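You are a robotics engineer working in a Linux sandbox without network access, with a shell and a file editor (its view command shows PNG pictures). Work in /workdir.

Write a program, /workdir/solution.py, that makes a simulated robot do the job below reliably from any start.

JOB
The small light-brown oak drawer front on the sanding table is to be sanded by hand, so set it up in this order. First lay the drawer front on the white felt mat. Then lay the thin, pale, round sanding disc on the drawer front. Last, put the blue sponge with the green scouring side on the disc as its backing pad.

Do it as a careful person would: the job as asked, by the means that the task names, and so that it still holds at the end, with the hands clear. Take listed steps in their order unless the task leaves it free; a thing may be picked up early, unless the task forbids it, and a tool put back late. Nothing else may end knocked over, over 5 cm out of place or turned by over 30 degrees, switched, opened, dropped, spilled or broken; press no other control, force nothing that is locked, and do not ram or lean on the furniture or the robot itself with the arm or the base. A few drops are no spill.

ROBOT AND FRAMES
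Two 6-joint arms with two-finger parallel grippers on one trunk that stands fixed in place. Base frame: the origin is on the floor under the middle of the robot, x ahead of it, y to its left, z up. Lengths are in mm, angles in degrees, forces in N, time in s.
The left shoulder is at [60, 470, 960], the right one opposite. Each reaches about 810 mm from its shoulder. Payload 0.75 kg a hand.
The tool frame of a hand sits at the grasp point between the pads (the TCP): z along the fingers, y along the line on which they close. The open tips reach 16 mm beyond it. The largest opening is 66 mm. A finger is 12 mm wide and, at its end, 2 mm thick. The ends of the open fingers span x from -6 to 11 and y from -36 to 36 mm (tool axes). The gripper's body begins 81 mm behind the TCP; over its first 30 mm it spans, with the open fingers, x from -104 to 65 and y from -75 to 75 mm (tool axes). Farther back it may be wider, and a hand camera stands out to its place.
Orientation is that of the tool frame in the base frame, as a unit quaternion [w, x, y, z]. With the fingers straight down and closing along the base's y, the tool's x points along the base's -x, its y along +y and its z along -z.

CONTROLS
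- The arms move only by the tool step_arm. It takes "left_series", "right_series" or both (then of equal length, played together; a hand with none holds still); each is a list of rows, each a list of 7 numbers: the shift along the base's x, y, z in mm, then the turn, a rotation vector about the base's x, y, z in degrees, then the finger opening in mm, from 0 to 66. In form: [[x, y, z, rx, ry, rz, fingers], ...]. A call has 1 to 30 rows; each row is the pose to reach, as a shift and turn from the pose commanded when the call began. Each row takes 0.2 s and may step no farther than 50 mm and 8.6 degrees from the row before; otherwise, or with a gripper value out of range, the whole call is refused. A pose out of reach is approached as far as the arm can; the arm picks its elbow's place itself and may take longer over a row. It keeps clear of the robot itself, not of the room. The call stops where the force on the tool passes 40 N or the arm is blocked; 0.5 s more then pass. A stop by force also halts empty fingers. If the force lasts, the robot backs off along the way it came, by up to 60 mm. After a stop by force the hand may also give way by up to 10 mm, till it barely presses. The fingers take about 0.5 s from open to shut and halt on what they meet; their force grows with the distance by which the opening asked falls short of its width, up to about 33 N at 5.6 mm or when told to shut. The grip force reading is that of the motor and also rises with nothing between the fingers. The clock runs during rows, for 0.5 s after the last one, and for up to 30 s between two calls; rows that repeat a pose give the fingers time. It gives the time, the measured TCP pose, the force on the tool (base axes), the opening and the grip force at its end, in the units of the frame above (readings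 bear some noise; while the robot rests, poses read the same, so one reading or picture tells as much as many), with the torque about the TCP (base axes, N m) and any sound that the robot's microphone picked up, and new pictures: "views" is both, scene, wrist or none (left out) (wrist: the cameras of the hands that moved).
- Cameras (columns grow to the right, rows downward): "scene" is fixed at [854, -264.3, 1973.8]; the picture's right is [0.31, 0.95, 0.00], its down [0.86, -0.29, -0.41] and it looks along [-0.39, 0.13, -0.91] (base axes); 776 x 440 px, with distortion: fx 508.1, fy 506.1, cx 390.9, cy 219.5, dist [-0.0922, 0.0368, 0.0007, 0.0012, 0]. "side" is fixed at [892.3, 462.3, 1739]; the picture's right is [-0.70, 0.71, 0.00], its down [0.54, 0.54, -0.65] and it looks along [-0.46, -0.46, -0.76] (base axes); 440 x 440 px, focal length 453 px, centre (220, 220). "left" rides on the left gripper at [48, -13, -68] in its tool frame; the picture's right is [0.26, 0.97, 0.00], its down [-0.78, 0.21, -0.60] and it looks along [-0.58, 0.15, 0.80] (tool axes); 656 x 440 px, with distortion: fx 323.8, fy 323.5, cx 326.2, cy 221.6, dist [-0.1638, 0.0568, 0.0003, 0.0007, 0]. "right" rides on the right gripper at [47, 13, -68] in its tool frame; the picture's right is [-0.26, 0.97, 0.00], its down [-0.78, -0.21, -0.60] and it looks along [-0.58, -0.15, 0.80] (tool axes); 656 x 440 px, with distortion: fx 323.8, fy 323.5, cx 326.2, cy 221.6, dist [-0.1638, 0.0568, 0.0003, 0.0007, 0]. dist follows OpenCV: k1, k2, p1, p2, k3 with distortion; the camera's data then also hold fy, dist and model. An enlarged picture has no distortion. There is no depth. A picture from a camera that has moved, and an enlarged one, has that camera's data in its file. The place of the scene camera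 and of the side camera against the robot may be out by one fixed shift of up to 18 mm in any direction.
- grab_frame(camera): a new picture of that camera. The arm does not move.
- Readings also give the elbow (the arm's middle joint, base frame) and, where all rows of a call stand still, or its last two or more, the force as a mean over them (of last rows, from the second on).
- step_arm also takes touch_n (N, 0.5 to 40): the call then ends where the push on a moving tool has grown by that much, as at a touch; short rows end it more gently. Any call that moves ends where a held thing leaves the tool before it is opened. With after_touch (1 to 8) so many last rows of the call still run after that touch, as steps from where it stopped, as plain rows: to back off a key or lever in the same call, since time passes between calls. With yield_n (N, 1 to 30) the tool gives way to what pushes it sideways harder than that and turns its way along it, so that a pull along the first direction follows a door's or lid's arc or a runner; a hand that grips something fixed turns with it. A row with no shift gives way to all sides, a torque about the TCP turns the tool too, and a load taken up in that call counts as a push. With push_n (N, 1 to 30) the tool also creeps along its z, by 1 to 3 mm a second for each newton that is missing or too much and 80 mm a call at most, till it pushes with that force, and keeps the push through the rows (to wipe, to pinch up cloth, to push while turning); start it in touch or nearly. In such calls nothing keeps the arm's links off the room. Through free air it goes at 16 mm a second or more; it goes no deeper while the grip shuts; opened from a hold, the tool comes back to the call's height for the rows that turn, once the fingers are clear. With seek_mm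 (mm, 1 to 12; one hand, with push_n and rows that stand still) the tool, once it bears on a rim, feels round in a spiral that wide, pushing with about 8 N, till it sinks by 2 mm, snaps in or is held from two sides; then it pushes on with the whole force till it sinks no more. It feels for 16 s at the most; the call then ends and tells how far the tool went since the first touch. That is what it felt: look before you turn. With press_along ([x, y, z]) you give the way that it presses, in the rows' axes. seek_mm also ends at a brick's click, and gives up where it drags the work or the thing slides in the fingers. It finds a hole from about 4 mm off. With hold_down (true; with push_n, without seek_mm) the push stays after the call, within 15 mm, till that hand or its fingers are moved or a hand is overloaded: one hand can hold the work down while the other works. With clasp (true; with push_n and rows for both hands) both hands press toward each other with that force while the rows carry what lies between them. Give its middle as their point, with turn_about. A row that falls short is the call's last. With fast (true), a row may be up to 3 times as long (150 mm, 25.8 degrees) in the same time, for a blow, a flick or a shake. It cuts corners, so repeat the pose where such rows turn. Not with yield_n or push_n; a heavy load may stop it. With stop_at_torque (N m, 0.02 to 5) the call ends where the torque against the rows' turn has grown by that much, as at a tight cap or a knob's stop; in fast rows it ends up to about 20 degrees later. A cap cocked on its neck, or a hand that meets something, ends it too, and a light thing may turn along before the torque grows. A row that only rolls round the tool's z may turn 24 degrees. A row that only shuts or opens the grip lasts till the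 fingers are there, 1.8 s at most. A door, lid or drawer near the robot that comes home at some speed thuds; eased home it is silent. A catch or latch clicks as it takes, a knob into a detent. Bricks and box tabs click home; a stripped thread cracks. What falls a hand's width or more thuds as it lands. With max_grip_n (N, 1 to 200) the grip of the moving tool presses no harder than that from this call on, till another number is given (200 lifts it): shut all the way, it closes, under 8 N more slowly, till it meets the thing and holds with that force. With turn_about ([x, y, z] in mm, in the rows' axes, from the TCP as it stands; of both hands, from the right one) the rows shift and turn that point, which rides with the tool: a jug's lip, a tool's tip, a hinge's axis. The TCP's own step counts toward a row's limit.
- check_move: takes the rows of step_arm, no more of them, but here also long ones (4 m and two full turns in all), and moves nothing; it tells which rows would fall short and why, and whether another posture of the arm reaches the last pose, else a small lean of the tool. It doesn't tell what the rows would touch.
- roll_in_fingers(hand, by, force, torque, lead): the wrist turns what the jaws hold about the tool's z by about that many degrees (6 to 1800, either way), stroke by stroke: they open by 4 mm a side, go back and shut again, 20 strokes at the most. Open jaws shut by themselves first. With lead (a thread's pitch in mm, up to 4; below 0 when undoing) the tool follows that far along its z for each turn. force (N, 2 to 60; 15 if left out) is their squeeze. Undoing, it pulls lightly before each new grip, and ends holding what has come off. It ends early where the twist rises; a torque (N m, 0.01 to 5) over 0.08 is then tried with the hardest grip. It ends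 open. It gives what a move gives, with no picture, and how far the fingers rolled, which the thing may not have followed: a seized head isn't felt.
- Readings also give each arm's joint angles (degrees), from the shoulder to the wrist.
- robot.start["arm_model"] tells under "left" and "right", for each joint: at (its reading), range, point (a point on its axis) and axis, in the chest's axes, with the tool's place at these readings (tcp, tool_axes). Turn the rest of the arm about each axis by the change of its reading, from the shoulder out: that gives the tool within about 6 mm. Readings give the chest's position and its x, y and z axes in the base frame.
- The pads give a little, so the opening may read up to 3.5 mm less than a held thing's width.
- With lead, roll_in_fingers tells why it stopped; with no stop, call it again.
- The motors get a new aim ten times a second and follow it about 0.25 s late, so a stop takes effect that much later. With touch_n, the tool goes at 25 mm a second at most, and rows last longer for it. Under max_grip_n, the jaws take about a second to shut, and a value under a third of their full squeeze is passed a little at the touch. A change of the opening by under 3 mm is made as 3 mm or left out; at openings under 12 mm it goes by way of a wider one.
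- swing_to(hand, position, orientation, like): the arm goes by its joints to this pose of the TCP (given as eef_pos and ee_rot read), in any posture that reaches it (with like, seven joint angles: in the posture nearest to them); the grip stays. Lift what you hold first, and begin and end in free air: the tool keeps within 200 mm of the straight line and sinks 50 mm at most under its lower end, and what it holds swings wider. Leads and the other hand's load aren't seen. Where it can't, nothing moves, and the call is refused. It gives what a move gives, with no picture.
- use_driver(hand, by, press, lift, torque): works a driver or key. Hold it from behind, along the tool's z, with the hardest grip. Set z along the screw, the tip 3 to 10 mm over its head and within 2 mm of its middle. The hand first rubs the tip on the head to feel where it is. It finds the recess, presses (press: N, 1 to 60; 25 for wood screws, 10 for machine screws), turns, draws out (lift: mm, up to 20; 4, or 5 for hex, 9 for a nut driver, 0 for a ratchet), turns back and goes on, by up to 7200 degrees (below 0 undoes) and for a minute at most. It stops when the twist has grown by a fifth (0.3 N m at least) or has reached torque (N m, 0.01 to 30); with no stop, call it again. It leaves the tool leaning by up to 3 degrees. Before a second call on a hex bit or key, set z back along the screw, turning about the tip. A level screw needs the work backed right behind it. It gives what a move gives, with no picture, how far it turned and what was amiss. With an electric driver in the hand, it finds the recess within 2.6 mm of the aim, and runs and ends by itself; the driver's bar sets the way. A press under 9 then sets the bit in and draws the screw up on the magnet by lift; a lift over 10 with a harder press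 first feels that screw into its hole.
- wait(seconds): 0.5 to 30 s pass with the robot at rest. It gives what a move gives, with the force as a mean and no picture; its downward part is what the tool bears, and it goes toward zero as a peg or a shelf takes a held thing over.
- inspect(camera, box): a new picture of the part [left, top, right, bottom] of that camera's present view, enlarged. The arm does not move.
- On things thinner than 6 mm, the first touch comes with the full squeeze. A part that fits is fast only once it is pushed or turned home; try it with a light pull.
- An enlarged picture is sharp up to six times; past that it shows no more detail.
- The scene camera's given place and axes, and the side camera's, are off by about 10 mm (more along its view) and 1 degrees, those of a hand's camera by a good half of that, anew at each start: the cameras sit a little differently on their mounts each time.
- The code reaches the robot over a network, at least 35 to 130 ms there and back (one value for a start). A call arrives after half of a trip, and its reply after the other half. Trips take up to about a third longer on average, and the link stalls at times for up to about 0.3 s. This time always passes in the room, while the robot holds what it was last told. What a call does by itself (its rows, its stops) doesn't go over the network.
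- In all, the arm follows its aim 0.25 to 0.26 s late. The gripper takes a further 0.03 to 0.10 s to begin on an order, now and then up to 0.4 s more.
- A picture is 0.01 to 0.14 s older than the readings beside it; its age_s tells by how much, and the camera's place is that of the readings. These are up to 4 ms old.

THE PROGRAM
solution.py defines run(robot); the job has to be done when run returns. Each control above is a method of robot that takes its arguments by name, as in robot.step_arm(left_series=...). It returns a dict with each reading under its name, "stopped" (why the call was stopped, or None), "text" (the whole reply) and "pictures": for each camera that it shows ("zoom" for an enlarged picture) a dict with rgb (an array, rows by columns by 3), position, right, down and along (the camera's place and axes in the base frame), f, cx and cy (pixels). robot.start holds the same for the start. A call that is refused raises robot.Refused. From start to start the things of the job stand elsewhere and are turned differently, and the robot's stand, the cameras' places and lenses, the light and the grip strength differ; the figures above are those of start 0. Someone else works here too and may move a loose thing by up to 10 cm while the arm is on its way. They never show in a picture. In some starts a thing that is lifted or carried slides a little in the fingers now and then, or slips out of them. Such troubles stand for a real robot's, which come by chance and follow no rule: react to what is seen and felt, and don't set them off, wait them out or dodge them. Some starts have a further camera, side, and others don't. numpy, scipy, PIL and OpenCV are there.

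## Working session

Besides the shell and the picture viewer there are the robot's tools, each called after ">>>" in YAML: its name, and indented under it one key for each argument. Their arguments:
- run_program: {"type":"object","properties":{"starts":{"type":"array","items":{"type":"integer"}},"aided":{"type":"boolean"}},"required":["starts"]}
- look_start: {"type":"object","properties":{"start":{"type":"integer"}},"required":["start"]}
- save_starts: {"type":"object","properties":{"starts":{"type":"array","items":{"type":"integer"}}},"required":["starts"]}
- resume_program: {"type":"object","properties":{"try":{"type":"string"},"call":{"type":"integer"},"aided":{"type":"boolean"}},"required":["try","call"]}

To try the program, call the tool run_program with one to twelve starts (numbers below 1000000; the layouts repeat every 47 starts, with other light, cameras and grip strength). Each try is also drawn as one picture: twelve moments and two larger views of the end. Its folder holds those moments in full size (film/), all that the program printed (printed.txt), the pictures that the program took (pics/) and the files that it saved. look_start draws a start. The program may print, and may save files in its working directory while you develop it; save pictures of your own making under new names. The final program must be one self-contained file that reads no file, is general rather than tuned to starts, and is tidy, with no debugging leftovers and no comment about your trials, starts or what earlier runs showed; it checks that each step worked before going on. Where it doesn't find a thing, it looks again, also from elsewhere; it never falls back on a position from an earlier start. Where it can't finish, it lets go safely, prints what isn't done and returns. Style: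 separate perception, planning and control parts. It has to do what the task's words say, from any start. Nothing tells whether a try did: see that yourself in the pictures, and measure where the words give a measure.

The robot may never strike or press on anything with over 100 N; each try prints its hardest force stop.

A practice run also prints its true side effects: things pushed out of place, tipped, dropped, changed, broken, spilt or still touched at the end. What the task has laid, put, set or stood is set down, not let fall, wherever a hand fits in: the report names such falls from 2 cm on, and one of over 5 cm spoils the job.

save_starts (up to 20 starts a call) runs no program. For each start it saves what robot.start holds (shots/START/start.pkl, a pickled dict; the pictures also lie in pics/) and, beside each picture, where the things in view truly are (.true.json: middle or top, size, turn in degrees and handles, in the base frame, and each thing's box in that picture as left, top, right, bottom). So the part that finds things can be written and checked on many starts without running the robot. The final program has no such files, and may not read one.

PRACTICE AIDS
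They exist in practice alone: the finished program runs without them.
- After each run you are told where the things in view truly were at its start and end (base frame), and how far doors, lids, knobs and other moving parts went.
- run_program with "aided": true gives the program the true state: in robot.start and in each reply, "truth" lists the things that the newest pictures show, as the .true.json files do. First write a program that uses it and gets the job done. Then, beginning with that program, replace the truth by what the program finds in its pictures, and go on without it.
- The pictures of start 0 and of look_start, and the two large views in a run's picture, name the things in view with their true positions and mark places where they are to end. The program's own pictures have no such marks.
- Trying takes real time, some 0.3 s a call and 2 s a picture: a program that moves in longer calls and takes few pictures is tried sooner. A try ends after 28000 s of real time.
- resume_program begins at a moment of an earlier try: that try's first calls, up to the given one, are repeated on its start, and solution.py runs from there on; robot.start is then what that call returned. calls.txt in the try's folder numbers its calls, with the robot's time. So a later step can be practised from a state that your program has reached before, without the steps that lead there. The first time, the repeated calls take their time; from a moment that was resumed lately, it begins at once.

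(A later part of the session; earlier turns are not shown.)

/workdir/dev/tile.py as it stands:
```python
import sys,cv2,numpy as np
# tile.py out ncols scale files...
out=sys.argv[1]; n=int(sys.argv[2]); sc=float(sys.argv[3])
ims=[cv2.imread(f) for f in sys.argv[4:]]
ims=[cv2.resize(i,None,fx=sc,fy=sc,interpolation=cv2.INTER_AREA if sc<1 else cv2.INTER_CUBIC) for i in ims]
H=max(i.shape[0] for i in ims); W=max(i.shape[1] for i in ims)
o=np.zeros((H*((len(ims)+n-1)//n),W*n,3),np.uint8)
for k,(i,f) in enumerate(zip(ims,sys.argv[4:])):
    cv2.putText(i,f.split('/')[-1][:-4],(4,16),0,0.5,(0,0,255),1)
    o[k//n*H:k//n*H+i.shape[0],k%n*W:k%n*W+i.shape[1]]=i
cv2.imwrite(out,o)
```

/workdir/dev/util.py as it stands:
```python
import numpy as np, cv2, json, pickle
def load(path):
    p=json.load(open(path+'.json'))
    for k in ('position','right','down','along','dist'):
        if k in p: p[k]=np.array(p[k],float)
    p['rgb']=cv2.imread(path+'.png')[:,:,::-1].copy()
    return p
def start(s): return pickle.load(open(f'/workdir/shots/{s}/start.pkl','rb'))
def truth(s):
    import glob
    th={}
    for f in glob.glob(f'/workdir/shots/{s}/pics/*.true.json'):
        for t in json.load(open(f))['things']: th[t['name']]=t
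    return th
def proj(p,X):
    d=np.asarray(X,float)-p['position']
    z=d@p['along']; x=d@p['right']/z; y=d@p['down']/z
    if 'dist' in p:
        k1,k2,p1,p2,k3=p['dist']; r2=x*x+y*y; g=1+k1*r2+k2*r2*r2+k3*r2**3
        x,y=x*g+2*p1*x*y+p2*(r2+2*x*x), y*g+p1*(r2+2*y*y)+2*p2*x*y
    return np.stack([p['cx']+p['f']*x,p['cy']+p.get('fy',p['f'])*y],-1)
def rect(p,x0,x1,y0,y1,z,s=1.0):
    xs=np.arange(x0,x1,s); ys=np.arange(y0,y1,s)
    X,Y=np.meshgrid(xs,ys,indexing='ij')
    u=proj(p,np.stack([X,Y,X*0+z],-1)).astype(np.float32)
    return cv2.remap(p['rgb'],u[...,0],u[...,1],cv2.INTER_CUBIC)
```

>>> run_program:
  starts: [3]
  aided: true

```text
start 3: the program ran to its end; ended at 54 s after 58 calls; force stops 0; side effects: none; picture: runs/004_start3/film.png
truly, at the start (base frame, mm): oak drawer front middle [497.0, -231.0, 930.0], turned 179.0 degrees; clean filter mat middle [460.0, -15.0, 924.0], turned -90.0 degrees; new P240 sanding disc middle [537.0, 225.0, 921.0], turned -136.0 degrees; sponge middle [509.0, 515.0, 936.0]; emergency stop middle [638.0, -841.0, 870.0], slid to 0.0 (shut 0.0, open 6.0); zone selector middle [620.0, -876.0, 859.0], turned to 0.0 degrees (shut 0.0, open 90.0); yellow reset button middle [600.0, -909.0, 853.0], slid to -0.0 (shut 0.0, open 4.0); vacuum selector middle [578.0, -937.0, 855.0], turned to 0.0 degrees (shut 0.0, open 60.0); red stop button middle [560.0, -968.0, 849.0], slid to -0.0 (shut 0.0, open 4.0)
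truly, at the end (base frame, mm): oak drawer front middle [497.0, -231.0, 930.0], turned 179.0 degrees; clean filter mat middle [460.0, -15.0, 924.0], turned -90.0 degrees; new P240 sanding disc middle [581.0, 305.0, 921.0], turned -138.0 degrees; sponge middle [509.0, 515.0, 936.0]; large cabinet door middle [837.0, 393.0, 930.0], turned -90.0 degrees; pad sander middle [805.0, 633.0, 997.0], turned -90.0 degrees; sander switch middle [805.0, 623.0, 1062.0], slid to 0.0 (shut 0.0, open 10.0)
truly, parts that move: emergency stop slides from 0 (shut) to 6 (open) mm: 0 at the start, 0 to 0 on the way, 0 at the end; zone selector turns from 0 (shut) to 90 (open) degrees: 0 at the start, 0 to 0 on the way, 0 at the end; yellow reset button slides from 0 (shut) to 4 (open) mm: -0 at the start, -0 to -0 on the way, -0 at the end; vacuum selector turns from 0 (shut) to 60 (open) degrees: 0 at the start, 0 to 0 on the way, 0 at the end; red stop button slides from 0 (shut) to 4 (open) mm: -0 at the start, -0 to -0 on the way, -0 at the end; sander switch slides from 0 (shut) to 10 (open) mm: 0 at the start, 0 to 0 on the way, 0 at the end
 F [1.4 1.1 4. ] 25.8
right [520, -120, 1020] err [ 1.4  1.8 -3.3] [-0.2  0.1  0.1] F [7.2 5.2 4.7] 26.5
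t: 26.5
left_eef_pos: [500.3, 97.8, 1020.1]
left_ee_rot: [0.164, 0.339, 0.925, -0.058]
left_ft_force: [-4.7, 4.7, 0.1]
left_ft_torque: [-0.06, 0.01, -0.03]
left_opening: 66.1
left_grasp_force: 0.0
left_joint angles: [40.3, 31.9, 0.0, 53.4, -0.2, 74.7, 0.0]
left_elbow: [220.0, 335.2, 1183.1]
right_eef_pos: [521.4, -118.2, 1016.7]
right_ee_rot: [0.208, -0.254, 0.943, 0.055]
right_ft_force: [7.2, 5.2, 4.7]
right_ft_torque: [0.04, 0.12, -0.01]
right_opening: 66.1
right_grasp_force: 0.1
right_joint angles: [38.6, 28.9, 0.0, 60.2, -3.9, 66.4, 9.2]
right_elbow: [213.9, -347.1, 1194.0]
right joints allow a turn about the tool's z of: [160.0, -180.0]
chest position: [-0.1, -0.2, 960.1]
chest axes: [[1.0, 0.0, 0.0], [0.0, 1.0, 0.0], [0.0, 0.0, 1.0]]
 left t 30.5 p [468.7 331.3 999.5] z [-0.01, -0.0, -1.0] F [16.3 -6.1  2. ] T [0.0, 0.11, 0.04] open 39.9 gf 0.1 q [18.7 14.9  0.  81.9  0.2 83.5 19.1] stop None
 left t 31.9 p [468.7 331.6 999.6] z [-0.01, -0.0, -1.0] F [11.7 -4.1  0.3] T [0.02, -0.17, 0.0] open 19.9 gf 0.0 q [18.6 14.9  0.  81.9  0.2 83.6 19. ] stop None
 left t 33.3 p [468.7 332.1 999.9] z [-0.01, 0.0, -1.0] F [11.3 -4.6 -0.7] T [0.04, -0.19, 0.02] open 0.0 gf 21.9 q [18.6 14.8  0.  81.9  0.  83.6 19.1] stop None
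(2, 0, 0) [-0.2  0.1  0.1] [-2.4  1.  -6.5]
(2, 0, 0) [ 0.7 -0.1  1.3] [-7.6  1.5 -7. ]
(2, 0, 0) [ 1.9 -0.5  3. ] [-11.4   3.8  -6.5]
(2, 0, 0) [1.9 0.6 2.6] [-14.7   4.2  -6.1]
(-2, 0, 0) [0.1 0.  0.2] [-5.1  1.5 -1.9]
(-2, 0, 0) [ 0.   0.  -0.1] [ 6.8 -1.4  4.3]
(-2, 0, 0) [-2.5  0.7 -3. ] [13.6 -2.9  4.7]
(-2, 0, 0) [-1.7 -0.4 -3. ] [16.5 -4.8  4.8]
(0, 2, 0) [-0.3  0.3 -0.8] [16.3 -6.9  3.8]
(0, 2, 0) [-0.1  1.5 -1.2] [18.  -6.8  4.2]
(0, 2, 0) [ 0.   1.7 -0.3] [18.1 -6.9  3.5]
(0, 2, 0) [ 0.1  2.2 -0.2] [18.5 -6.2  3.9]
(0, -2, 0) [-0.2  0.  -0.1] [17.9 -5.2  3.5]
(0, -2, 0) [-0.4 -0.7 -0.1] [11.1 -3.1  0. ]
(0, -2, 0) [-0.8 -2.5  0.3] [-3.   2.1 -8.3]
(0, -2, 0) [-0.2 -1.5  0.1] [ 1.2  0.7 -4.3]
(0, 0, 2) [-0.4  0.   0.8] [-3.6  1.1 -8.1]
(0, 0, 2) [-0.1  0.2  1.3] [-2.4  1.5 -7.7]
(0, 0, 2) [ 0.2 -0.1  3.2] [-3.7  1.5 -7.9]
(0, 0, 2) [-0.2 -0.1  0.9] [-2.5  2.1 -7.3]
(0, 0, 2) [-0.4  0.   1.6] [-2.   1.  -7.1]
(0, 0, -2) [ 0.2 -0.1  0.4] [ 2.   0.9 -2.5]
(0, 0, -2) [ 1.5 -0.5  0.1] [12.6 -4.8  3.2]
(0, 0, -2) [ 0.4 -0.1 -0.9] [14.1 -3.8  5.4]
(0, 0, -2) [-0.3  0.3 -1.8] [13.1 -3.4  4.9]
(0, 0, -2) [ 0.  -0.2 -2.3] [14.5 -4.3  4. ]
```

```bash
cd /workdir; head -27 runs/004_start3/printed.txt; ls runs/004_start3/pics/*.png | wc -l; python3 dev/tile.py dev/t.png 3 0.8 $(ls runs/004_start3/pics/0*.png | grep -v /000_)
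```

```text
left [470, 330, 1080] err [-4.8  1.5 -1.1] [-0.1  0.2  0.3] F [-15.4   4.6  -7.9] 1.2
left [470, 330, 1080] err [ 2.1 -0.4  0.7] [-0.1  0.  -0.1] F [-16.9   5.8 -10.5] 2.1
left [470, 330, 1080] err [ 2.2 -0.4  0.7] [-0.1  0.  -0.1] F [1.9 0.  4.1] 2.9
left [470, 330, 1000] err [ 0.7  0.  -5.3] [ 0.3  0.7 -0.1] F [14.2 -3.6  4.1] 4.1
left [470, 330, 1000] err [-0.1  0.  -6.4] [ 0.3  0.5 -0.1] F [18.7 -6.2  3.4] 4.9
left [470, 330, 1000] err [-1.1 -0.3 -0.3] [-0.1 -0.1  0. ] F [12.  -3.9 -1.1] 5.7
left [470, 330, 960] err [-0.5 -0.3 13.1] [-0.6 -1.4  0. ] F [ 6.6 -2.5  4.3] 6.5
left [470, 330, 960] err [0.3 0.8 1.5] [ 0.1 -0.5 -0.1] F [-6.4  1.5  0. ] 7.5
left [470, 330, 960] err [-0.7  0.9 -1. ] [-0.1  0.2  0.1] F [-9.1  1.7 -1.5] 8.3
left [560, 200, 1000] err [-1.   0.  -3.1] [0.3 0.9 0.6] F [-17.8  10.6  -6. ] 9.9
left [560, 200, 1000] err [ 2.6 -2.2 -1.7] [ 0.  -0.1 -0.5] F [ 3.9 -1.4  4.5] 10.7
left [560, 200, 1000] err [ 1.2 -1.5 -5.4] [ 0.2  0.2 -0.3] F [12.3 -8.4  5.4] 11.4
left [500, 100, 1020] err [-1.1  4.8 -0.7] [-0.   0.1  0.7] F [-13.3  11.   -7.9] 12.6
left [500, 100, 1020] err [-0.6  0.9  6.2] [-0.5 -0.4 -0.1] F [-18.2  15.8  -7.8] 13.4
left [500, 100, 1020] err [-0.3 -1.1  0.3] [ 0.1 -0.  -0.1] F [-17.6  15.9  -7.8] 14.2
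right [470, -400, 1080] err [-2.6 -1.8  2.3] [-0.3 -0.3  0.1] F [-16.4  -2.   -9.5] 16.2
right [470, -400, 1080] err [ 0.8  0.9 -0.1] [-0.3  0.2 -0.3] F [-16.8  -3.5  -9.2] 17.0
right [470, -400, 1080] err [ 1.3  1.4 -0.1] [-0.3  0.1  0. ] F [-2.6 -0.7  1.5] 17.8
right [470, -400, 1000] err [-0.7  1.  -3.6] [0.1 0.7 0. ] F [11.8  2.8  3.7] 18.8
right [470, -400, 1000] err [ 0.1  0.3 -5.5] [0.2 0.5 0.1] F [14.7  2.8  4.4] 19.5
right [470, -400, 1000] err [-0.5 -0.9 -5.8] [-0.2  0.5  0. ] F [ 5.   0.1 -6.2] 20.3
right [550, -320, 1000] err [-3.9 -2.6 14.1] [ 0.1 -1.1  0.5] F [-16.4  -5.1  -4.1] 21.5
right [550, -320, 1000] err [ 1.8 -0.1  0.9] [ 0.1 -0.4 -0.1] F [-13.8  -5.8  -1.5] 22.3
right [550, -320, 1000] err [ 2.3  0.2 -0.1] [ 0.1 -0.4 -0.2] F [-10.   -3.1  -0.5] 23.1
right [520, -120, 1020] err [-0.7 -1.1 -4. ] [-0.4  0.8 -0.1] F [-16.  -12.9  -4.6] 24.9
right [520, -120, 1020] err [ 2.3  1.8 -1.6] [ 0.1 -0.1  0.2] F [1.4 1.1 4. ] 25.8
right [520, -120, 1020] err [ 1.4  1.8 -3.3] [-0.2  0.1  0.1] F [7.2 5.2 4.7] 26.5
16
```

View /workdir/dev/t.png

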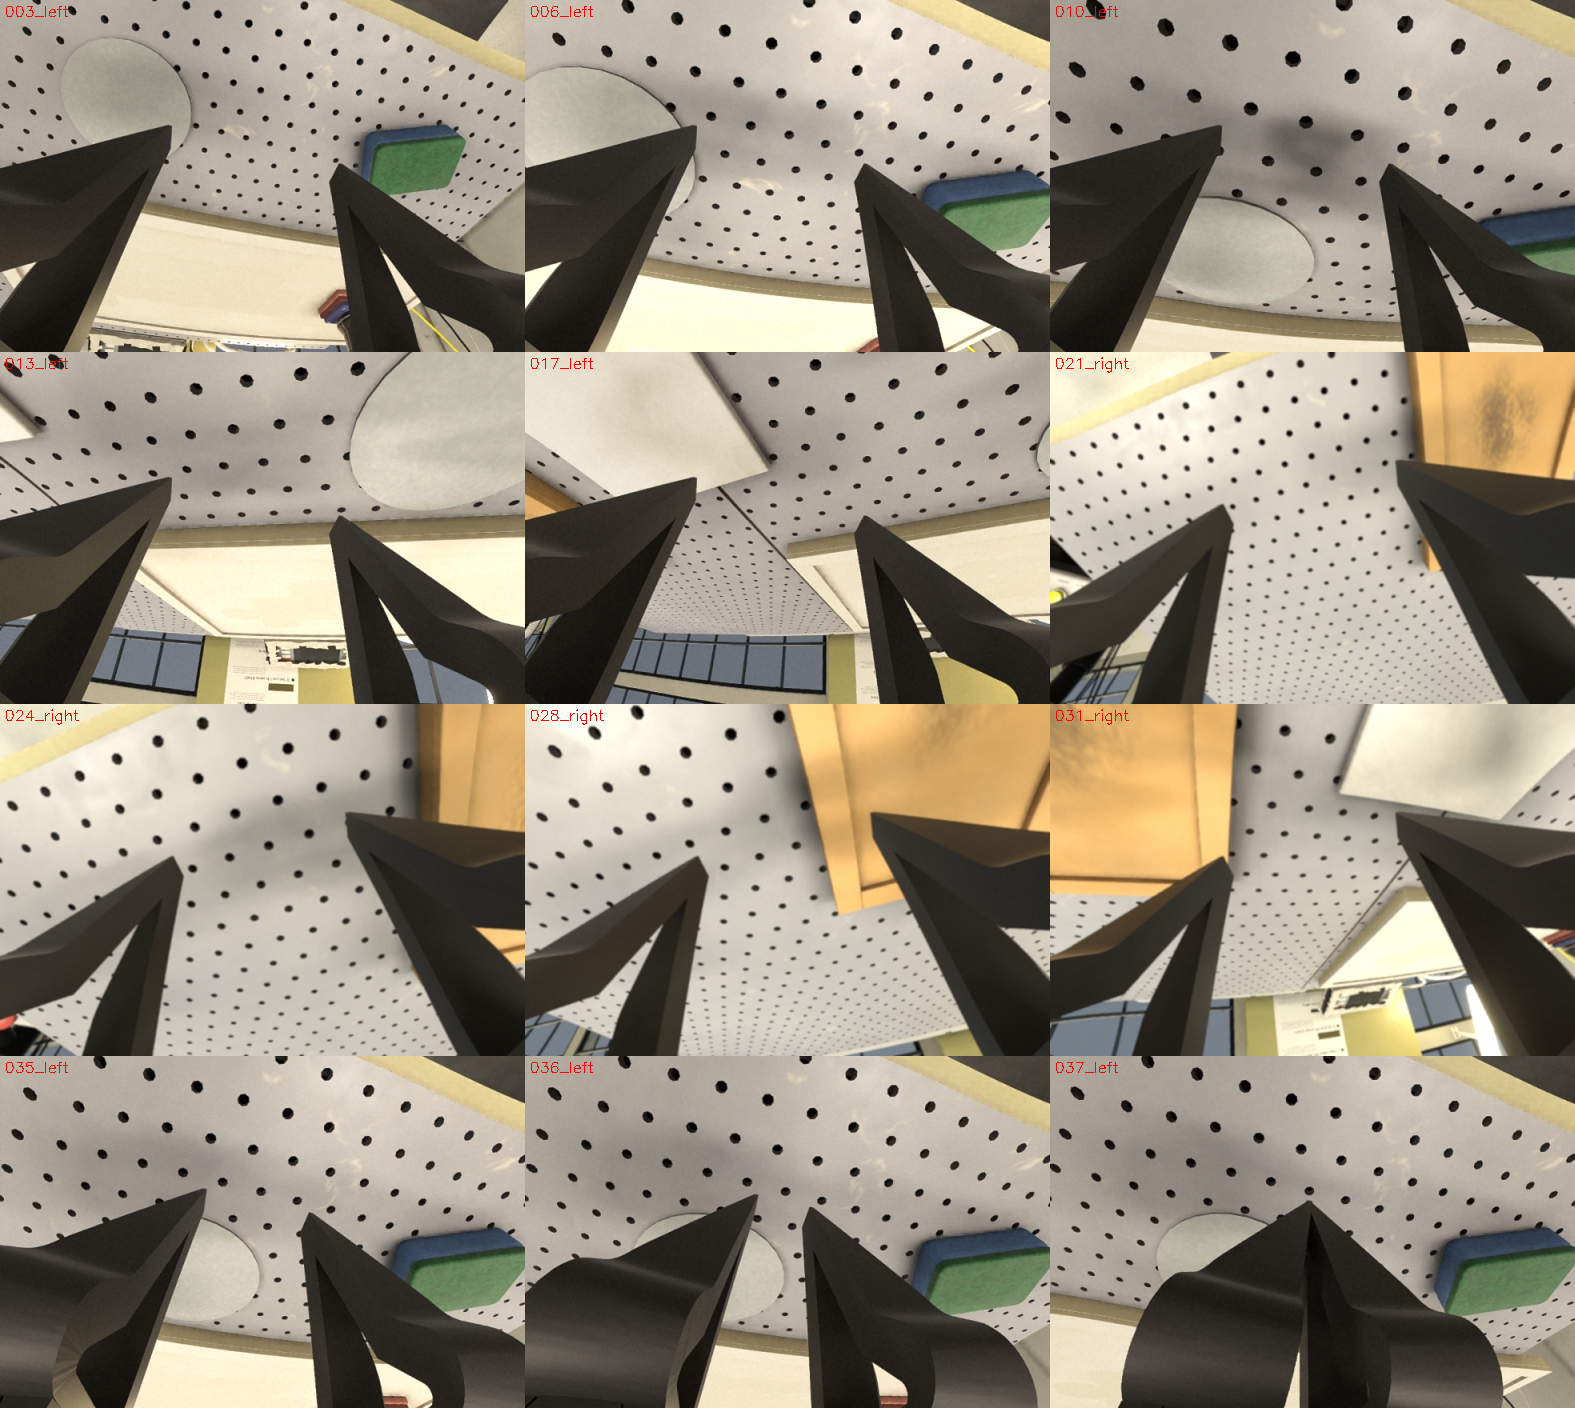

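```bash
cd /workdir/dev; cat > a.py <<'E'
from util import *
from scipy.spatial import cKDTree
res=[]
for s in range(34):
  for cam in ('scene',):
    p=start(s)['pictures'][cam]; m=truth(s)['clean filter mat']['centre']
    for side,(y0,y1) in (('R',(m[1]-680,m[1]-20)),('L',(m[1]+50,m[1]+700))):
        x0=m[0]-50
        im=rect(p,x0,x0+500,y0,y1,920,1.0).astype(np.float32).mean(2)
        bg=cv2.morphologyEx(im,cv2.MORPH_CLOSE,cv2.getStructuringElement(2,(15,15)))
        d=cv2.GaussianBlur(1-im/(bg+1),(0,0),1.5)*(bg>80)
        pk=(d==cv2.dilate(d,np.ones((11,11))))&(d>0.25)
        P=np.argwhere(pk).astype(float)+[x0,y0]
        t=cKDTree(P); pr=np.array(list(t.query_pairs(33))); v=P[pr[:,0]]-P[pr[:,1]]
        a=v[(abs(v[:,0])<4)&(abs(abs(v[:,1])-26)<4)]; b=v[(abs(abs(v[:,0])-25)<5)&(abs(abs(v[:,1])-13)<4)]
        res.append([abs(a[:,1]).mean(),abs(b[:,0]).mean(),abs(b[:,1]).mean(),len(P)])
res=np.array(res); print(res[::2].mean(0),res[::2].std(0),res[1::2].mean(0),res[1::2].std(0))
E
python3 a.py
```

```text
[ 25.88368454  25.49656843  12.94266211 371.70588235] [ 0.23223556  0.22878444  0.11787256 50.60430661] [ 25.29934749  25.50906364  12.65350423 253.02941176] [ 0.32733207  0.24879457  0.16645417 35.10529145]
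```

```bash
cd /workdir/dev; cat > a.py <<'E'
from util import *
from scipy.spatial import cKDTree
from scipy.optimize import least_squares
from scipy.spatial.transform import Rotation as Rot
np.set_printoptions(precision=3,suppress=True,linewidth=160)
def blobs(p,x0,x1,y0,y1):
    im=rect(p,x0,x1,y0,y1,920,1.0).astype(np.float32).mean(2)
    bg=cv2.morphologyEx(im,cv2.MORPH_CLOSE,cv2.getStructuringElement(2,(15,15)))
    d0=(1-im/(bg+1))*(bg>80)
    d=cv2.GaussianBlur(d0,(0,0),2)
    pk=(d==cv2.dilate(d,np.ones((11,11))))&(d>0.22); pk[:3]=0;pk[-3:]=0;pk[:,:3]=0;pk[:,-3:]=0
    I=np.argwhere(pk); i,j=I.T
    dx=(d[i-1,j]-d[i+1,j])/(2*(d[i-1,j]+d[i+1,j]-2*d[i,j])); dy=(d[i,j-1]-d[i,j+1])/(2*(d[i,j-1]+d[i,j+1]-2*d[i,j]))
    return I+np.c_[dx,dy]+[x0,y0]
def grow(P,c,py):
    t=cKDTree(P); k=t.query(c)[1]; 
    H=np.array([[25.5,0,P[k,0]],[0,py/2,P[k,1]],[0,0,1]])
    for r in (70,120,200,300,450,700):
        q=cv2.perspectiveTransform(P[None],np.linalg.inv(H))[0]; n=np.round(q)
        ok=(np.linalg.norm(P-P[k],axis=1)<r)&(np.linalg.norm((q-n)*[25.5,py/2],axis=1)<(4 if r<200 else 2))&((n.sum(1)%2)==0)
        H=cv2.findHomography(n[ok],P[ok])[0]
    return n[ok],P[ok]
out=[]
for s in range(34):
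    p=start(s)['pictures']['scene']; m=truth(s)['clean filter mat']['centre']
    try:
        nR,PR=grow(blobs(p,m[0]-100,m[0]+550,m[1]-730,m[1]-10),[m[0]+200,m[1]-500],25.9)
        nL,PL=grow(blobs(p,m[0]-100,m[0]+550,m[1]+40,m[1]+780),[m[0]+60,m[1]+650],25.3)
    except Exception as e: print(s,'fail'); continue
    nR[:,0]-=nR[:,0].min(); nL[:,0]-=nL[:,0].min(); nR[:,1]-=nR[:,1].max(); nL[:,1]-=nL[:,1].min()
    uR=proj(p,np.c_[PR,PR[:,0]*0+920]); uL=proj(p,np.c_[PL,PL[:,0]*0+920])
    def cam(v):
        R=Rot.from_rotvec(v[3:6]/1000).as_matrix(); q=dict(p); q['position']=p['position']+v[:3]
        for k in ('right','down','along'): q[k]=R@p[k]
        return q
    def f(v):
        q=cam(v)
        XR=np.c_[m[0]-50+nR[:,0]*25.5,m[1]-10+nR[:,1]*v[6]/2,nR[:,0]*0+920]
        XL=np.c_[m[0]-50+v[9]+nL[:,0]*v[10],m[1]-10+v[8]+nL[:,1]*v[7]/2,nL[:,0]*0+920]
        return np.r_[(proj(q,XR)-uR).ravel(),(proj(q,XL)-uL).ravel()]
    r=least_squares(f,np.r_[np.zeros(6),25.9,25.3,50,0,25.5],loss='soft_l1',f_scale=.2)
    print(s,len(nR),len(nL),r.x[:6].round(0),r.x[6:],np.std(r.fun).round(2),nR[:,1].min(),nL[:,1].max(),nR[0].sum()%2,nL[0].sum()%2)
    out.append(r.x)
print(np.median(out,0),np.mean(out,0))
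E
python3 a.py
```

```text
0 304 234 [-13.   6.  -4.   3. -21.   0.] [25.88  25.317 68.108 -0.05  25.513] 0.07 -53.0 53.0 0.0 1.0
1 277 236 [ -5.   6.  11.  -1.   4. -25.] [25.884 25.323 55.712 -0.141 25.526] 0.08 -52.0 55.0 1.0 1.0
2 436 318 [ 15.  11.  17.  -0. -10.  15.] [25.885 25.332 68.543 -0.131 25.524] 0.07 -51.0 55.0 0.0 1.0
3 409 232 [ 9. 11. -3. -3.  4. 14.] [25.88  25.321 67.977 -0.048 25.52 ] 0.08 -53.0 53.0 0.0 1.0
4 376 240 [31. 14. -9. -3. -8. -5.] [25.887 25.338 68.216 -0.057 25.509] 0.07 -52.0 54.0 0.0 1.0
5 411 208 [ -3.   0.   6.   6. -13.   7.] [25.905 25.32  67.668 -0.055 25.519] 0.09 -51.0 52.0 1.0 0.0
6 434 316 [  2.   9.   5.  -5. -17.  -4.] [25.888 25.323 68.321 -0.074 25.517] 0.08 -52.0 54.0 1.0 0.0
7 493 230 [ -4.  23.  -1. -11. -18.  -1.] [25.895 25.341 68.132 -0.079 25.511] 0.08 -49.0 53.0 0.0 1.0
8 427 237 [ 7.  6. -9.  2.  5. -1.] [25.893 25.326 68.26  -0.019 25.502] 0.07 -52.0 54.0 1.0 0.0
9 442 231 [  2. -16.  -7.  26.  -7.  23.] [25.888 25.326 67.375 -0.028 25.508] 0.08 -53.0 51.0 0.0 1.0
10 331 237 [-14.   1.  16.   0.   6.  12.] [ 25.886  25.325  55.627 -25.588  25.519] 0.08 -52.0 55.0 1.0 0.0
11 454 250 [16. -2. -2.  6. -5.  4.] [ 25.889  25.326  67.912 -25.546  25.51 ] 0.08 -53.0 53.0 0.0 0.0
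12 554 222 [  6.   7.  11.   3.   1. -16.] [25.906 25.344 67.744  0.071 25.498] 0.08 -54.0 52.0 1.0 0.0
13 393 317 [-11.  18.  -7. -12. -18. -17.] [ 25.891  25.328  55.555 -25.56   25.514] 0.08 -52.0 55.0 1.0 0.0
14 315 249 [-0. -4. -7. 13.  9.  3.] [25.887 25.334 67.713 -0.079 25.517] 0.07 -54.0 52.0 1.0 0.0
15 460 233 [ -1. -17.   7.  18.   3.  -2.] [25.893 25.318 67.401 -0.024 25.51 ] 0.07 -54.0 51.0 0.0 1.0
16 382 242 [-2. 14. 17. -7. -3.  1.] [25.887 25.318 68.265 -0.001 25.512] 0.09 -52.0 54.0 1.0 0.0
17 557 190 [-11.   5.  -1.   0.  -6.  -0.] [25.905 25.325 68.202  0.083 25.499] 0.06 -53.0 54.0 1.0 0.0
18 393 231 [-3.  2. -3.  5. -1.  2.] [25.875 25.322 68.086 -0.121 25.517] 0.08 -53.0 53.0 0.0 1.0
19 358 259 [-17.  22.  -5. -10.  15. -18.] [ 25.879  25.312  68.253 -25.519  25.503] 0.08 -52.0 55.0 1.0 1.0
20 410 225 [-13.   7.  -9.  -4.  12.   3.] [25.906 25.336 68.735 -0.097 25.505] 0.09 -54.0 50.0 0.0 1.0
21 320 237 [-12.  20. -10.  -7.  -5. -29.] [25.894 25.33  67.953 -0.095 25.514] 0.09 -53.0 53.0 0.0 1.0
22 386 290 [-2.  8.  4. -1. -8.  7.] [25.887 25.323 68.207 -0.023 25.509] 0.06 -52.0 54.0 1.0 0.0
23 347 230 [ 24.   0.  -8.   6.  -4. -27.] [25.889 25.323 67.68  -0.044 25.515] 0.09 -54.0 52.0 1.0 0.0
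24 521 317 [ 15.  27. -12. -14. -15.  13.] [25.894 25.325 68.226  0.123 25.48 ] 0.14 -54.0 54.0 1.0 0.0
25 269 235 [  7. -18.  14.  14.  -4.  -8.] [25.88  25.317 67.529 -0.027 25.508] 0.08 -55.0 51.0 0.0 1.0
26 351 311 [-11.   1.   5.  10.  10. -15.] [25.883 25.322 68.01  -0.056 25.508] 0.08 -53.0 53.0 0.0 1.0
27 373 310 [  6.  14.  -9.  -6.   5. -21.] [25.891 25.306 67.837 -0.105 25.497] 0.08 -47.0 52.0 1.0 0.0
28 339 216 [  5.  -3.   6.  15.  10. -29.] [25.908 25.358 55.928 -0.201 25.511] 0.09 -34.0 55.0 1.0 1.0
29 368 233 [  4.  11.   5.  -4. -11.   1.] [25.885 25.307 68.292 -0.028 25.5  ] 0.08 -52.0 54.0 1.0 0.0
30 315 317 [31. 17. -3. -4. 18.  6.] [25.89  25.317 68.326 25.623 25.478] 0.09 -52.0 54.0 0.0 0.0
31 381 240 [ 19.  17. -17. -13.   3.  15.] [25.885 25.334 55.393 -0.204 25.51 ] 0.08 -53.0 54.0 1.0 1.0
32 382 291 [-2.  8.  7.  1.  3. 12.] [25.882 25.309 68.37  -0.044 25.499] 0.08 -52.0 54.0 1.0 0.0
33 499 236 [-9.  8. -9.  3.  0.  2.] [25.9   25.323 68.283  0.061 25.5  ] 0.08 -52.0 54.0 1.0 0.0
[-0.374  7.388 -2.495  0.04  -1.797  0.712 25.888 25.323 68.048 -0.055 25.51 ] [ 2.022  6.877 -0.068  0.83  -1.987 -2.333 25.89  25.325 66.231 -2.297 25.508]
```

```bash
cd /workdir/dev; cat > a.py <<'E'
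from util import *
import sys; from ctl import *
log=pickle.load(open('../runs/004_start3/log.pkl','rb'))
ims=[]
for side,rows,kw,r in log:
    if r.get('pictures'):
        p=r['pictures'][side]
        R=q2R(r[side+'_ee_rot']); P=np.array(r[side+'_eef_pos']); o=r[side+'_opening']
        print(side,o,R.T@(p['position']-P),p['f'],p['cx'],p['cy'])
        if len(ims)<4 and (o<50 or not ims) :
            im=p['rgb'].copy()
            im=(255*(im/255.)**0.55).astype(np.uint8)
            im=cv2.resize(im[130:300,170:490],None,fx=2.5,fy=2.5,interpolation=cv2.INTER_CUBIC)
            for sg in (-1,1):
                for x in (-6,0,6):
                  for z in (16,0):
                    u=(proj(p,P+R@[x,sg*o/2,z])-[170,130]+.5)*2.5
                    cv2.circle(im,tuple(u.astype(int)),2,(255,0,0) if z else (0,0,255),-1)
            ims.append(im)
cv2.imwrite('t.png',np.vstack([np.hstack(ims[:2]),np.hstack(ims[2:])])[:,:,::-1])
for s in range(6):
    r=start(s)
    for side in ('left','right'):
        p=r['pictures'][side];R=q2R(r[side+'_ee_rot']); P=np.array(r[side+'_eef_pos'])
        print(s,side,R.T@(p['position']-P),(R.T@p['along']).round(3).tolist(),p['f'],p['cx'],p['cy'],p['dist'].tolist())
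E
python3 a.py
```

```text
left 66.1 [ 47.8 -13.  -67.6] 323.8 326.2 221.6
left 66.1 [ 47.7 -13.1 -67.7] 323.8 326.2 221.6
left 66.1 [ 47.6 -12.8 -67.7] 323.8 326.2 221.6
left 66.1 [ 47.4 -13.2 -67.7] 323.8 326.2 221.6
left 66.1 [ 47.6 -12.9 -67.5] 323.8 326.2 221.6
right 66.1 [ 47.1  12.8 -68.3] 323.8 326.2 221.6
right 66.1 [ 46.7  12.3 -68.4] 323.8 326.2 221.6
right 66.1 [ 46.9  12.5 -68.2] 323.8 326.2 221.6
right 66.1 [ 46.7  12.5 -68.3] 323.8 326.2 221.6
left 39.9 [ 47.8 -12.9 -67.5] 323.8 326.2 221.6
left 19.9 [ 47.9 -12.9 -67.6] 323.8 326.2 221.6
left 0.0 [ 48.  -12.6 -67.7] 323.8 326.2 221.6
0 left [ 47.6 -12.3 -67.7] [-0.576, 0.153, 0.803] 323.8 326.2 221.6 [-0.1638, 0.0568, 0.0003, 0.0007, 0.0]
0 right [ 47.8  12.2 -68.5] [-0.576, -0.153, 0.803] 323.8 326.2 221.6 [-0.1638, 0.0568, 0.0003, 0.0007, 0.0]
1 left [ 47.8 -12.9 -67.7] [-0.578, 0.154, 0.802] 323.8 326.2 221.6 [-0.1638, 0.0568, 0.0003, 0.0007, 0.0]
1 right [ 47.3  12.  -68.4] [-0.576, -0.152, 0.803] 323.8 326.2 221.6 [-0.1638, 0.0568, 0.0003, 0.0007, 0.0]
2 left [ 48.  -12.6 -67.5] [-0.578, 0.153, 0.801] 323.8 326.2 221.6 [-0.1638, 0.0568, 0.0003, 0.0007, 0.0]
2 right [ 47.2  12.1 -68.1] [-0.578, -0.154, 0.802] 323.8 326.2 221.6 [-0.1638, 0.0568, 0.0003, 0.0007, 0.0]
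3 left [ 47.6 -13.  -68.1] [-0.576, 0.153, 0.803] 323.8 326.2 221.6 [-0.1638, 0.0568, 0.0003, 0.0007, 0.0]
3 right [ 46.8  12.5 -68.2] [-0.576, -0.152, 0.803] 323.8 326.2 221.6 [-0.1638, 0.0568, 0.0003, 0.0007, 0.0]
4 left [ 47.7 -12.6 -67.6] [-0.578, 0.151, 0.802] 323.8 326.2 221.6 [-0.1638, 0.0568, 0.0003, 0.0007, 0.0]
4 right [ 47.3  12.3 -68.1] [-0.578, -0.155, 0.801] 323.8 326.2 221.6 [-0.1638, 0.0568, 0.0003, 0.0007, 0.0]
5 left [ 47.2 -13.  -67.8] [-0.576, 0.153, 0.803] 323.8 326.2 221.6 [-0.1638, 0.0568, 0.0003, 0.0007, 0.0]
5 right [ 47.7  13.4 -67.9] [-0.579, -0.153, 0.801] 323.8 326.2 221.6 [-0.1638, 0.0568, 0.0003, 0.0007, 0.0]
```

View /workdir/dev/t.png

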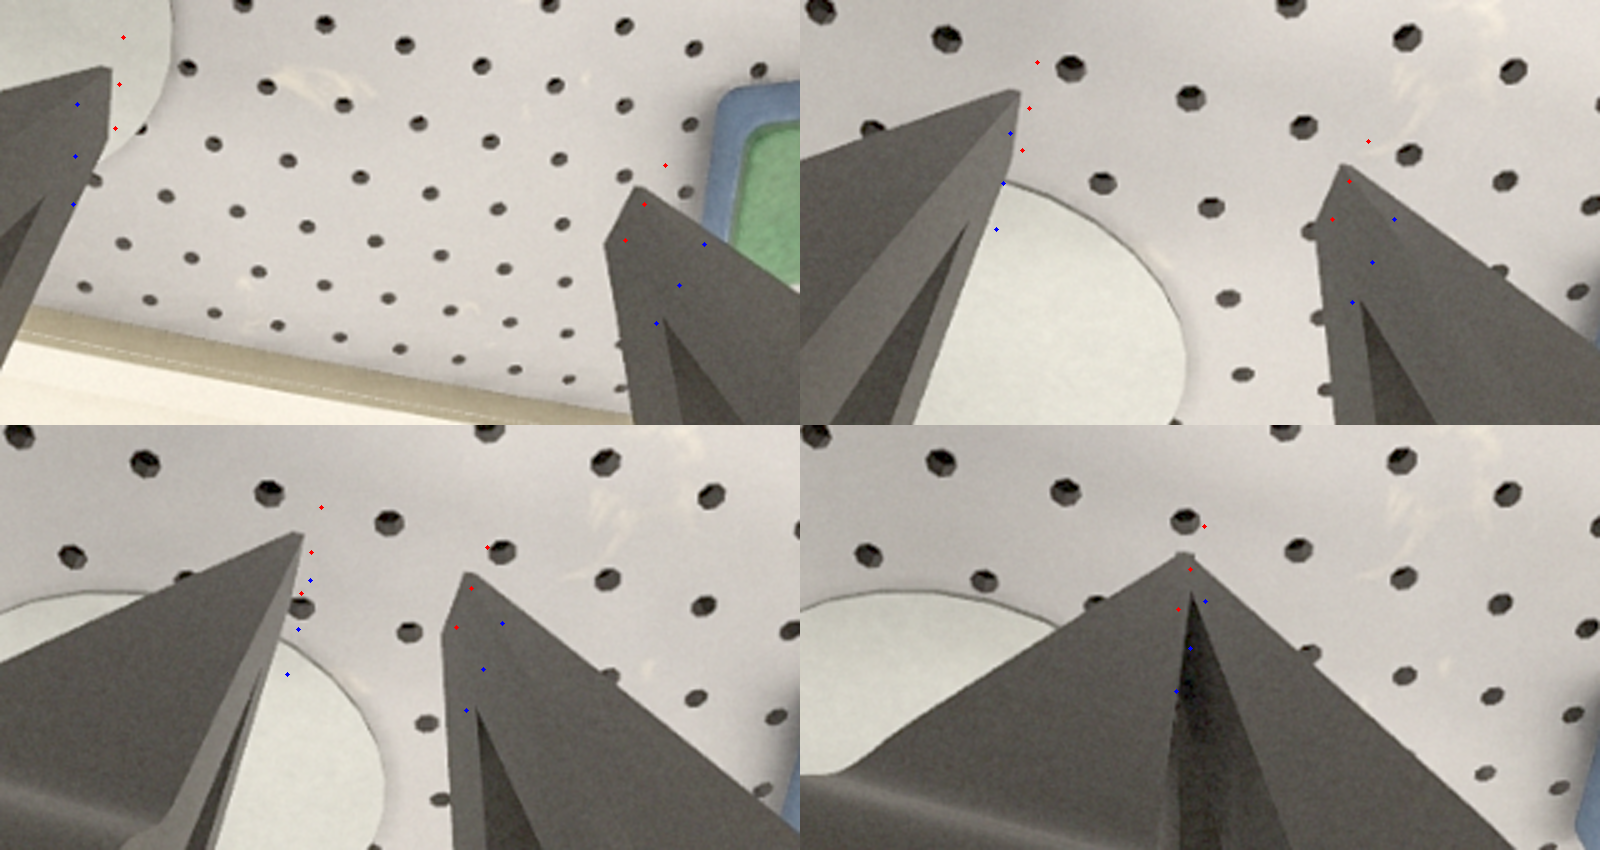

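```bash
cd /workdir/dev; cat > vis.py <<'E'
import numpy as np, cv2
from scipy.spatial import cKDTree
from scipy.spatial.transform import Rotation as Rot
from scipy.optimize import least_squares
TZ=920.
class View:
    def __init__(s,pic,R=None,pos=None):
        s.pic=pic; s.rgb=pic['rgb']
        s.R=np.array([pic['right'],pic['down'],pic['along']],float).T if R is None else R
        if R is None: s.R=Rot.from_matrix(s.R).as_matrix()
        s.pos=np.array(pic['position'],float) if pos is None else np.array(pos,float)
        s.K=np.array([[pic['f'],0,pic['cx']],[0,pic.get('fy',pic['f']),pic['cy']],[0,0,1.]])
        s.dist=np.array(pic.get('dist',np.zeros(5)),float)
    def at(s,R,pos): return View(s.pic,R,pos)
    def project(s,X):
        c=(np.asarray(X,float)-s.pos)@s.R
        z=np.maximum(c[...,2],1e-3); x=c[...,0]/z; y=c[...,1]/z
        k1,k2,p1,p2,k3=s.dist; r2=np.minimum(x*x+y*y,4); g=1+k1*r2+k2*r2*r2+k3*r2**3
        x,y=x*g+2*p1*x*y+p2*(r2+2*x*x), y*g+p1*(r2+2*y*y)+2*p2*x*y
        return np.stack([s.K[0,2]+s.K[0,0]*x,s.K[1,2]+s.K[1,1]*y],-1)
    def normal(s,uv):
        n=cv2.undistortPointsIter(np.asarray(uv,float).reshape(-1,1,2),s.K,s.dist,None,None,(3,30,1e-4)).reshape(-1,2)
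        return np.c_[n,np.ones(len(n))]
    def onto(s,uv,z):
        d=s.normal(uv)@s.R.T
        return s.pos+d*((z-s.pos[2])/np.minimum(d[:,2],-1e-3))[:,None]
    def rect(s,x0,x1,y0,y1,z,res=1.):
        X,Y=np.meshgrid(np.arange(x0,x1,res),np.arange(y0,y1,res),indexing='ij')
        u=np.clip(s.project(np.stack([X,Y,X*0+z],-1)),-10,5000).astype(np.float32)
        return cv2.remap(s.rgb,u[...,0],u[...,1],cv2.INTER_LINEAR)
# table frame: x from front edge, y from seam
def lattice(x0=12.75,yR=-12.9,yL=12.7):
    H=[]
    for i in range(26):
        for j in range(28):
            H.append([x0+25.5*i,yR-25.89*(j+.5*(i%2))]); H.append([x0+25.5*i,yL+25.32*(j+.5*(i%2))])
    return np.array(H)
def holes_in(v,c,half):
    x0,y0=np.floor(np.array(c)-half)
    im=v.rect(x0,x0+2*half[0],y0,y0+2*half[1],TZ).astype(np.float32).mean(2)
    bg=cv2.morphologyEx(cv2.GaussianBlur(im,(0,0),1),cv2.MORPH_CLOSE,cv2.getStructuringElement(2,(17,17)))
    d=cv2.GaussianBlur(1-im/(bg+1),(0,0),2)
    ring=cv2.getStructuringElement(2,(19,19)); ring[3:-3,3:-3]&=1-cv2.getStructuringElement(2,(13,13))
    lo=cv2.erode(cv2.GaussianBlur(im,(0,0),1),ring)
    pk=(d==cv2.dilate(d,np.ones((11,11))))&(d>0.18)&(lo>0.72*bg)&(bg>60); pk[:9]=0;pk[-9:]=0;pk[:,:9]=0;pk[:,-9:]=0
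    I=np.argwhere(pk); i,j=I.T
    dx=(d[i-1,j]-d[i+1,j])/(2*(d[i-1,j]+d[i+1,j]-2*d[i,j])-1e-9); dy=(d[i,j-1]-d[i,j+1])/(2*(d[i,j-1]+d[i,j+1]-2*d[i,j])-1e-9)
    P=I+np.c_[dx,dy]+[x0,y0]
    return v.project(np.c_[P,np.full(len(P),TZ)])
E
cat > a.py <<'E'
from util import *; from vis import *
import re
src=open('/dev/null').read()
np.set_printoptions(precision=2,suppress=True,linewidth=160)
def grow(P,c,py):
    t=cKDTree(P); k=t.query(c)[1]; 
    H=np.array([[25.5,0,P[k,0]],[0,py/2,P[k,1]],[0,0,1]])
    for r in (70,120,200,300,450,700):
        q=cv2.perspectiveTransform(P[None],np.linalg.inv(H))[0]; n=np.round(q)
        ok=(np.linalg.norm(P-P[k],axis=1)<r)&(np.linalg.norm((q-n)*[25.5,py/2],axis=1)<(4 if r<200 else 1.5))&((n.sum(1)%2)==0)
        H=cv2.findHomography(n[ok],P[ok])[0]
    return n[ok],P[ok]
acc=[]
for s in range(34):
    p=start(s)['pictures']['scene']; m=truth(s)['clean filter mat']['centre']; v=View(p)
    u=holes_in(v,(m[0]+200,m[1]-380),(330,370)); P=v.onto(u,TZ)[:,:2]
    n,P=grow(P,[m[0]+200,m[1]-500],25.9); n[:,0]-=n[:,0].min()
    row0=n[n[:,0]==0]; n[:,1]-=row0[:,1].min()
    X=np.c_[m[0]-50+n[:,0]*25.5,m[1]-690+n[:,1]*25.89/2,n[:,0]*0+TZ]
    uv=v.project(np.c_[P,P[:,0]*0+TZ])
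    def mk(w): return v.at(Rot.from_rotvec(w[3:]/1000).as_matrix()@v.R,v.pos+w[:3])
    r=least_squares(lambda w:(mk(w).project(X)-uv).ravel(),np.zeros(6))
    w=mk(r.x)
    im=w.rect(m[0]-150,m[0]+250,m[1]-760,m[1]+800,TZ)
    acc.append(im); 
    if s<6: print(s,r.x[:3],np.std(r.fun))
    if s==0: D=[]
    D.append(r.x[:3])
print(np.mean(D,0),np.std(D,0))
md=np.median(np.array(acc),0).astype(np.uint8)
cv2.imwrite('med.png',md[:,:,::-1])
a=cv2.resize(md[40:260,600:900],None,fx=3,fy=3,interpolation=cv2.INTER_CUBIC)
b=np.zeros((660,1560,3),np.uint8); b[:,:900]=a; b[:,900:1230]=cv2.resize(md[40:260,20:130],None,fx=3,fy=3); b[:,1230:]=cv2.resize(md[40:260,1430:1540],None,fx=3,fy=3)
cv2.imwrite('t.png',np.vstack([md,b])[:,:,::-1])
E
python3 a.py
```

```text
0 [-13.55  -0.64  -3.62] 0.07492386291782094
1 [ -3.59 -14.36  11.43] 0.06802515026635146
2 [ 15.61 -21.93  17.5 ] 0.06677040543605181
3 [ 8.55  5.   -3.22] 0.07226593240934376
4 [ 5.5  -5.47 -9.24] 0.04872068376171045
5 [ -2.68 -20.13   6.46] 0.08311418888846599
[ -0.15 -18.95  -0.05] [ 9.72 46.36  9.04]
```

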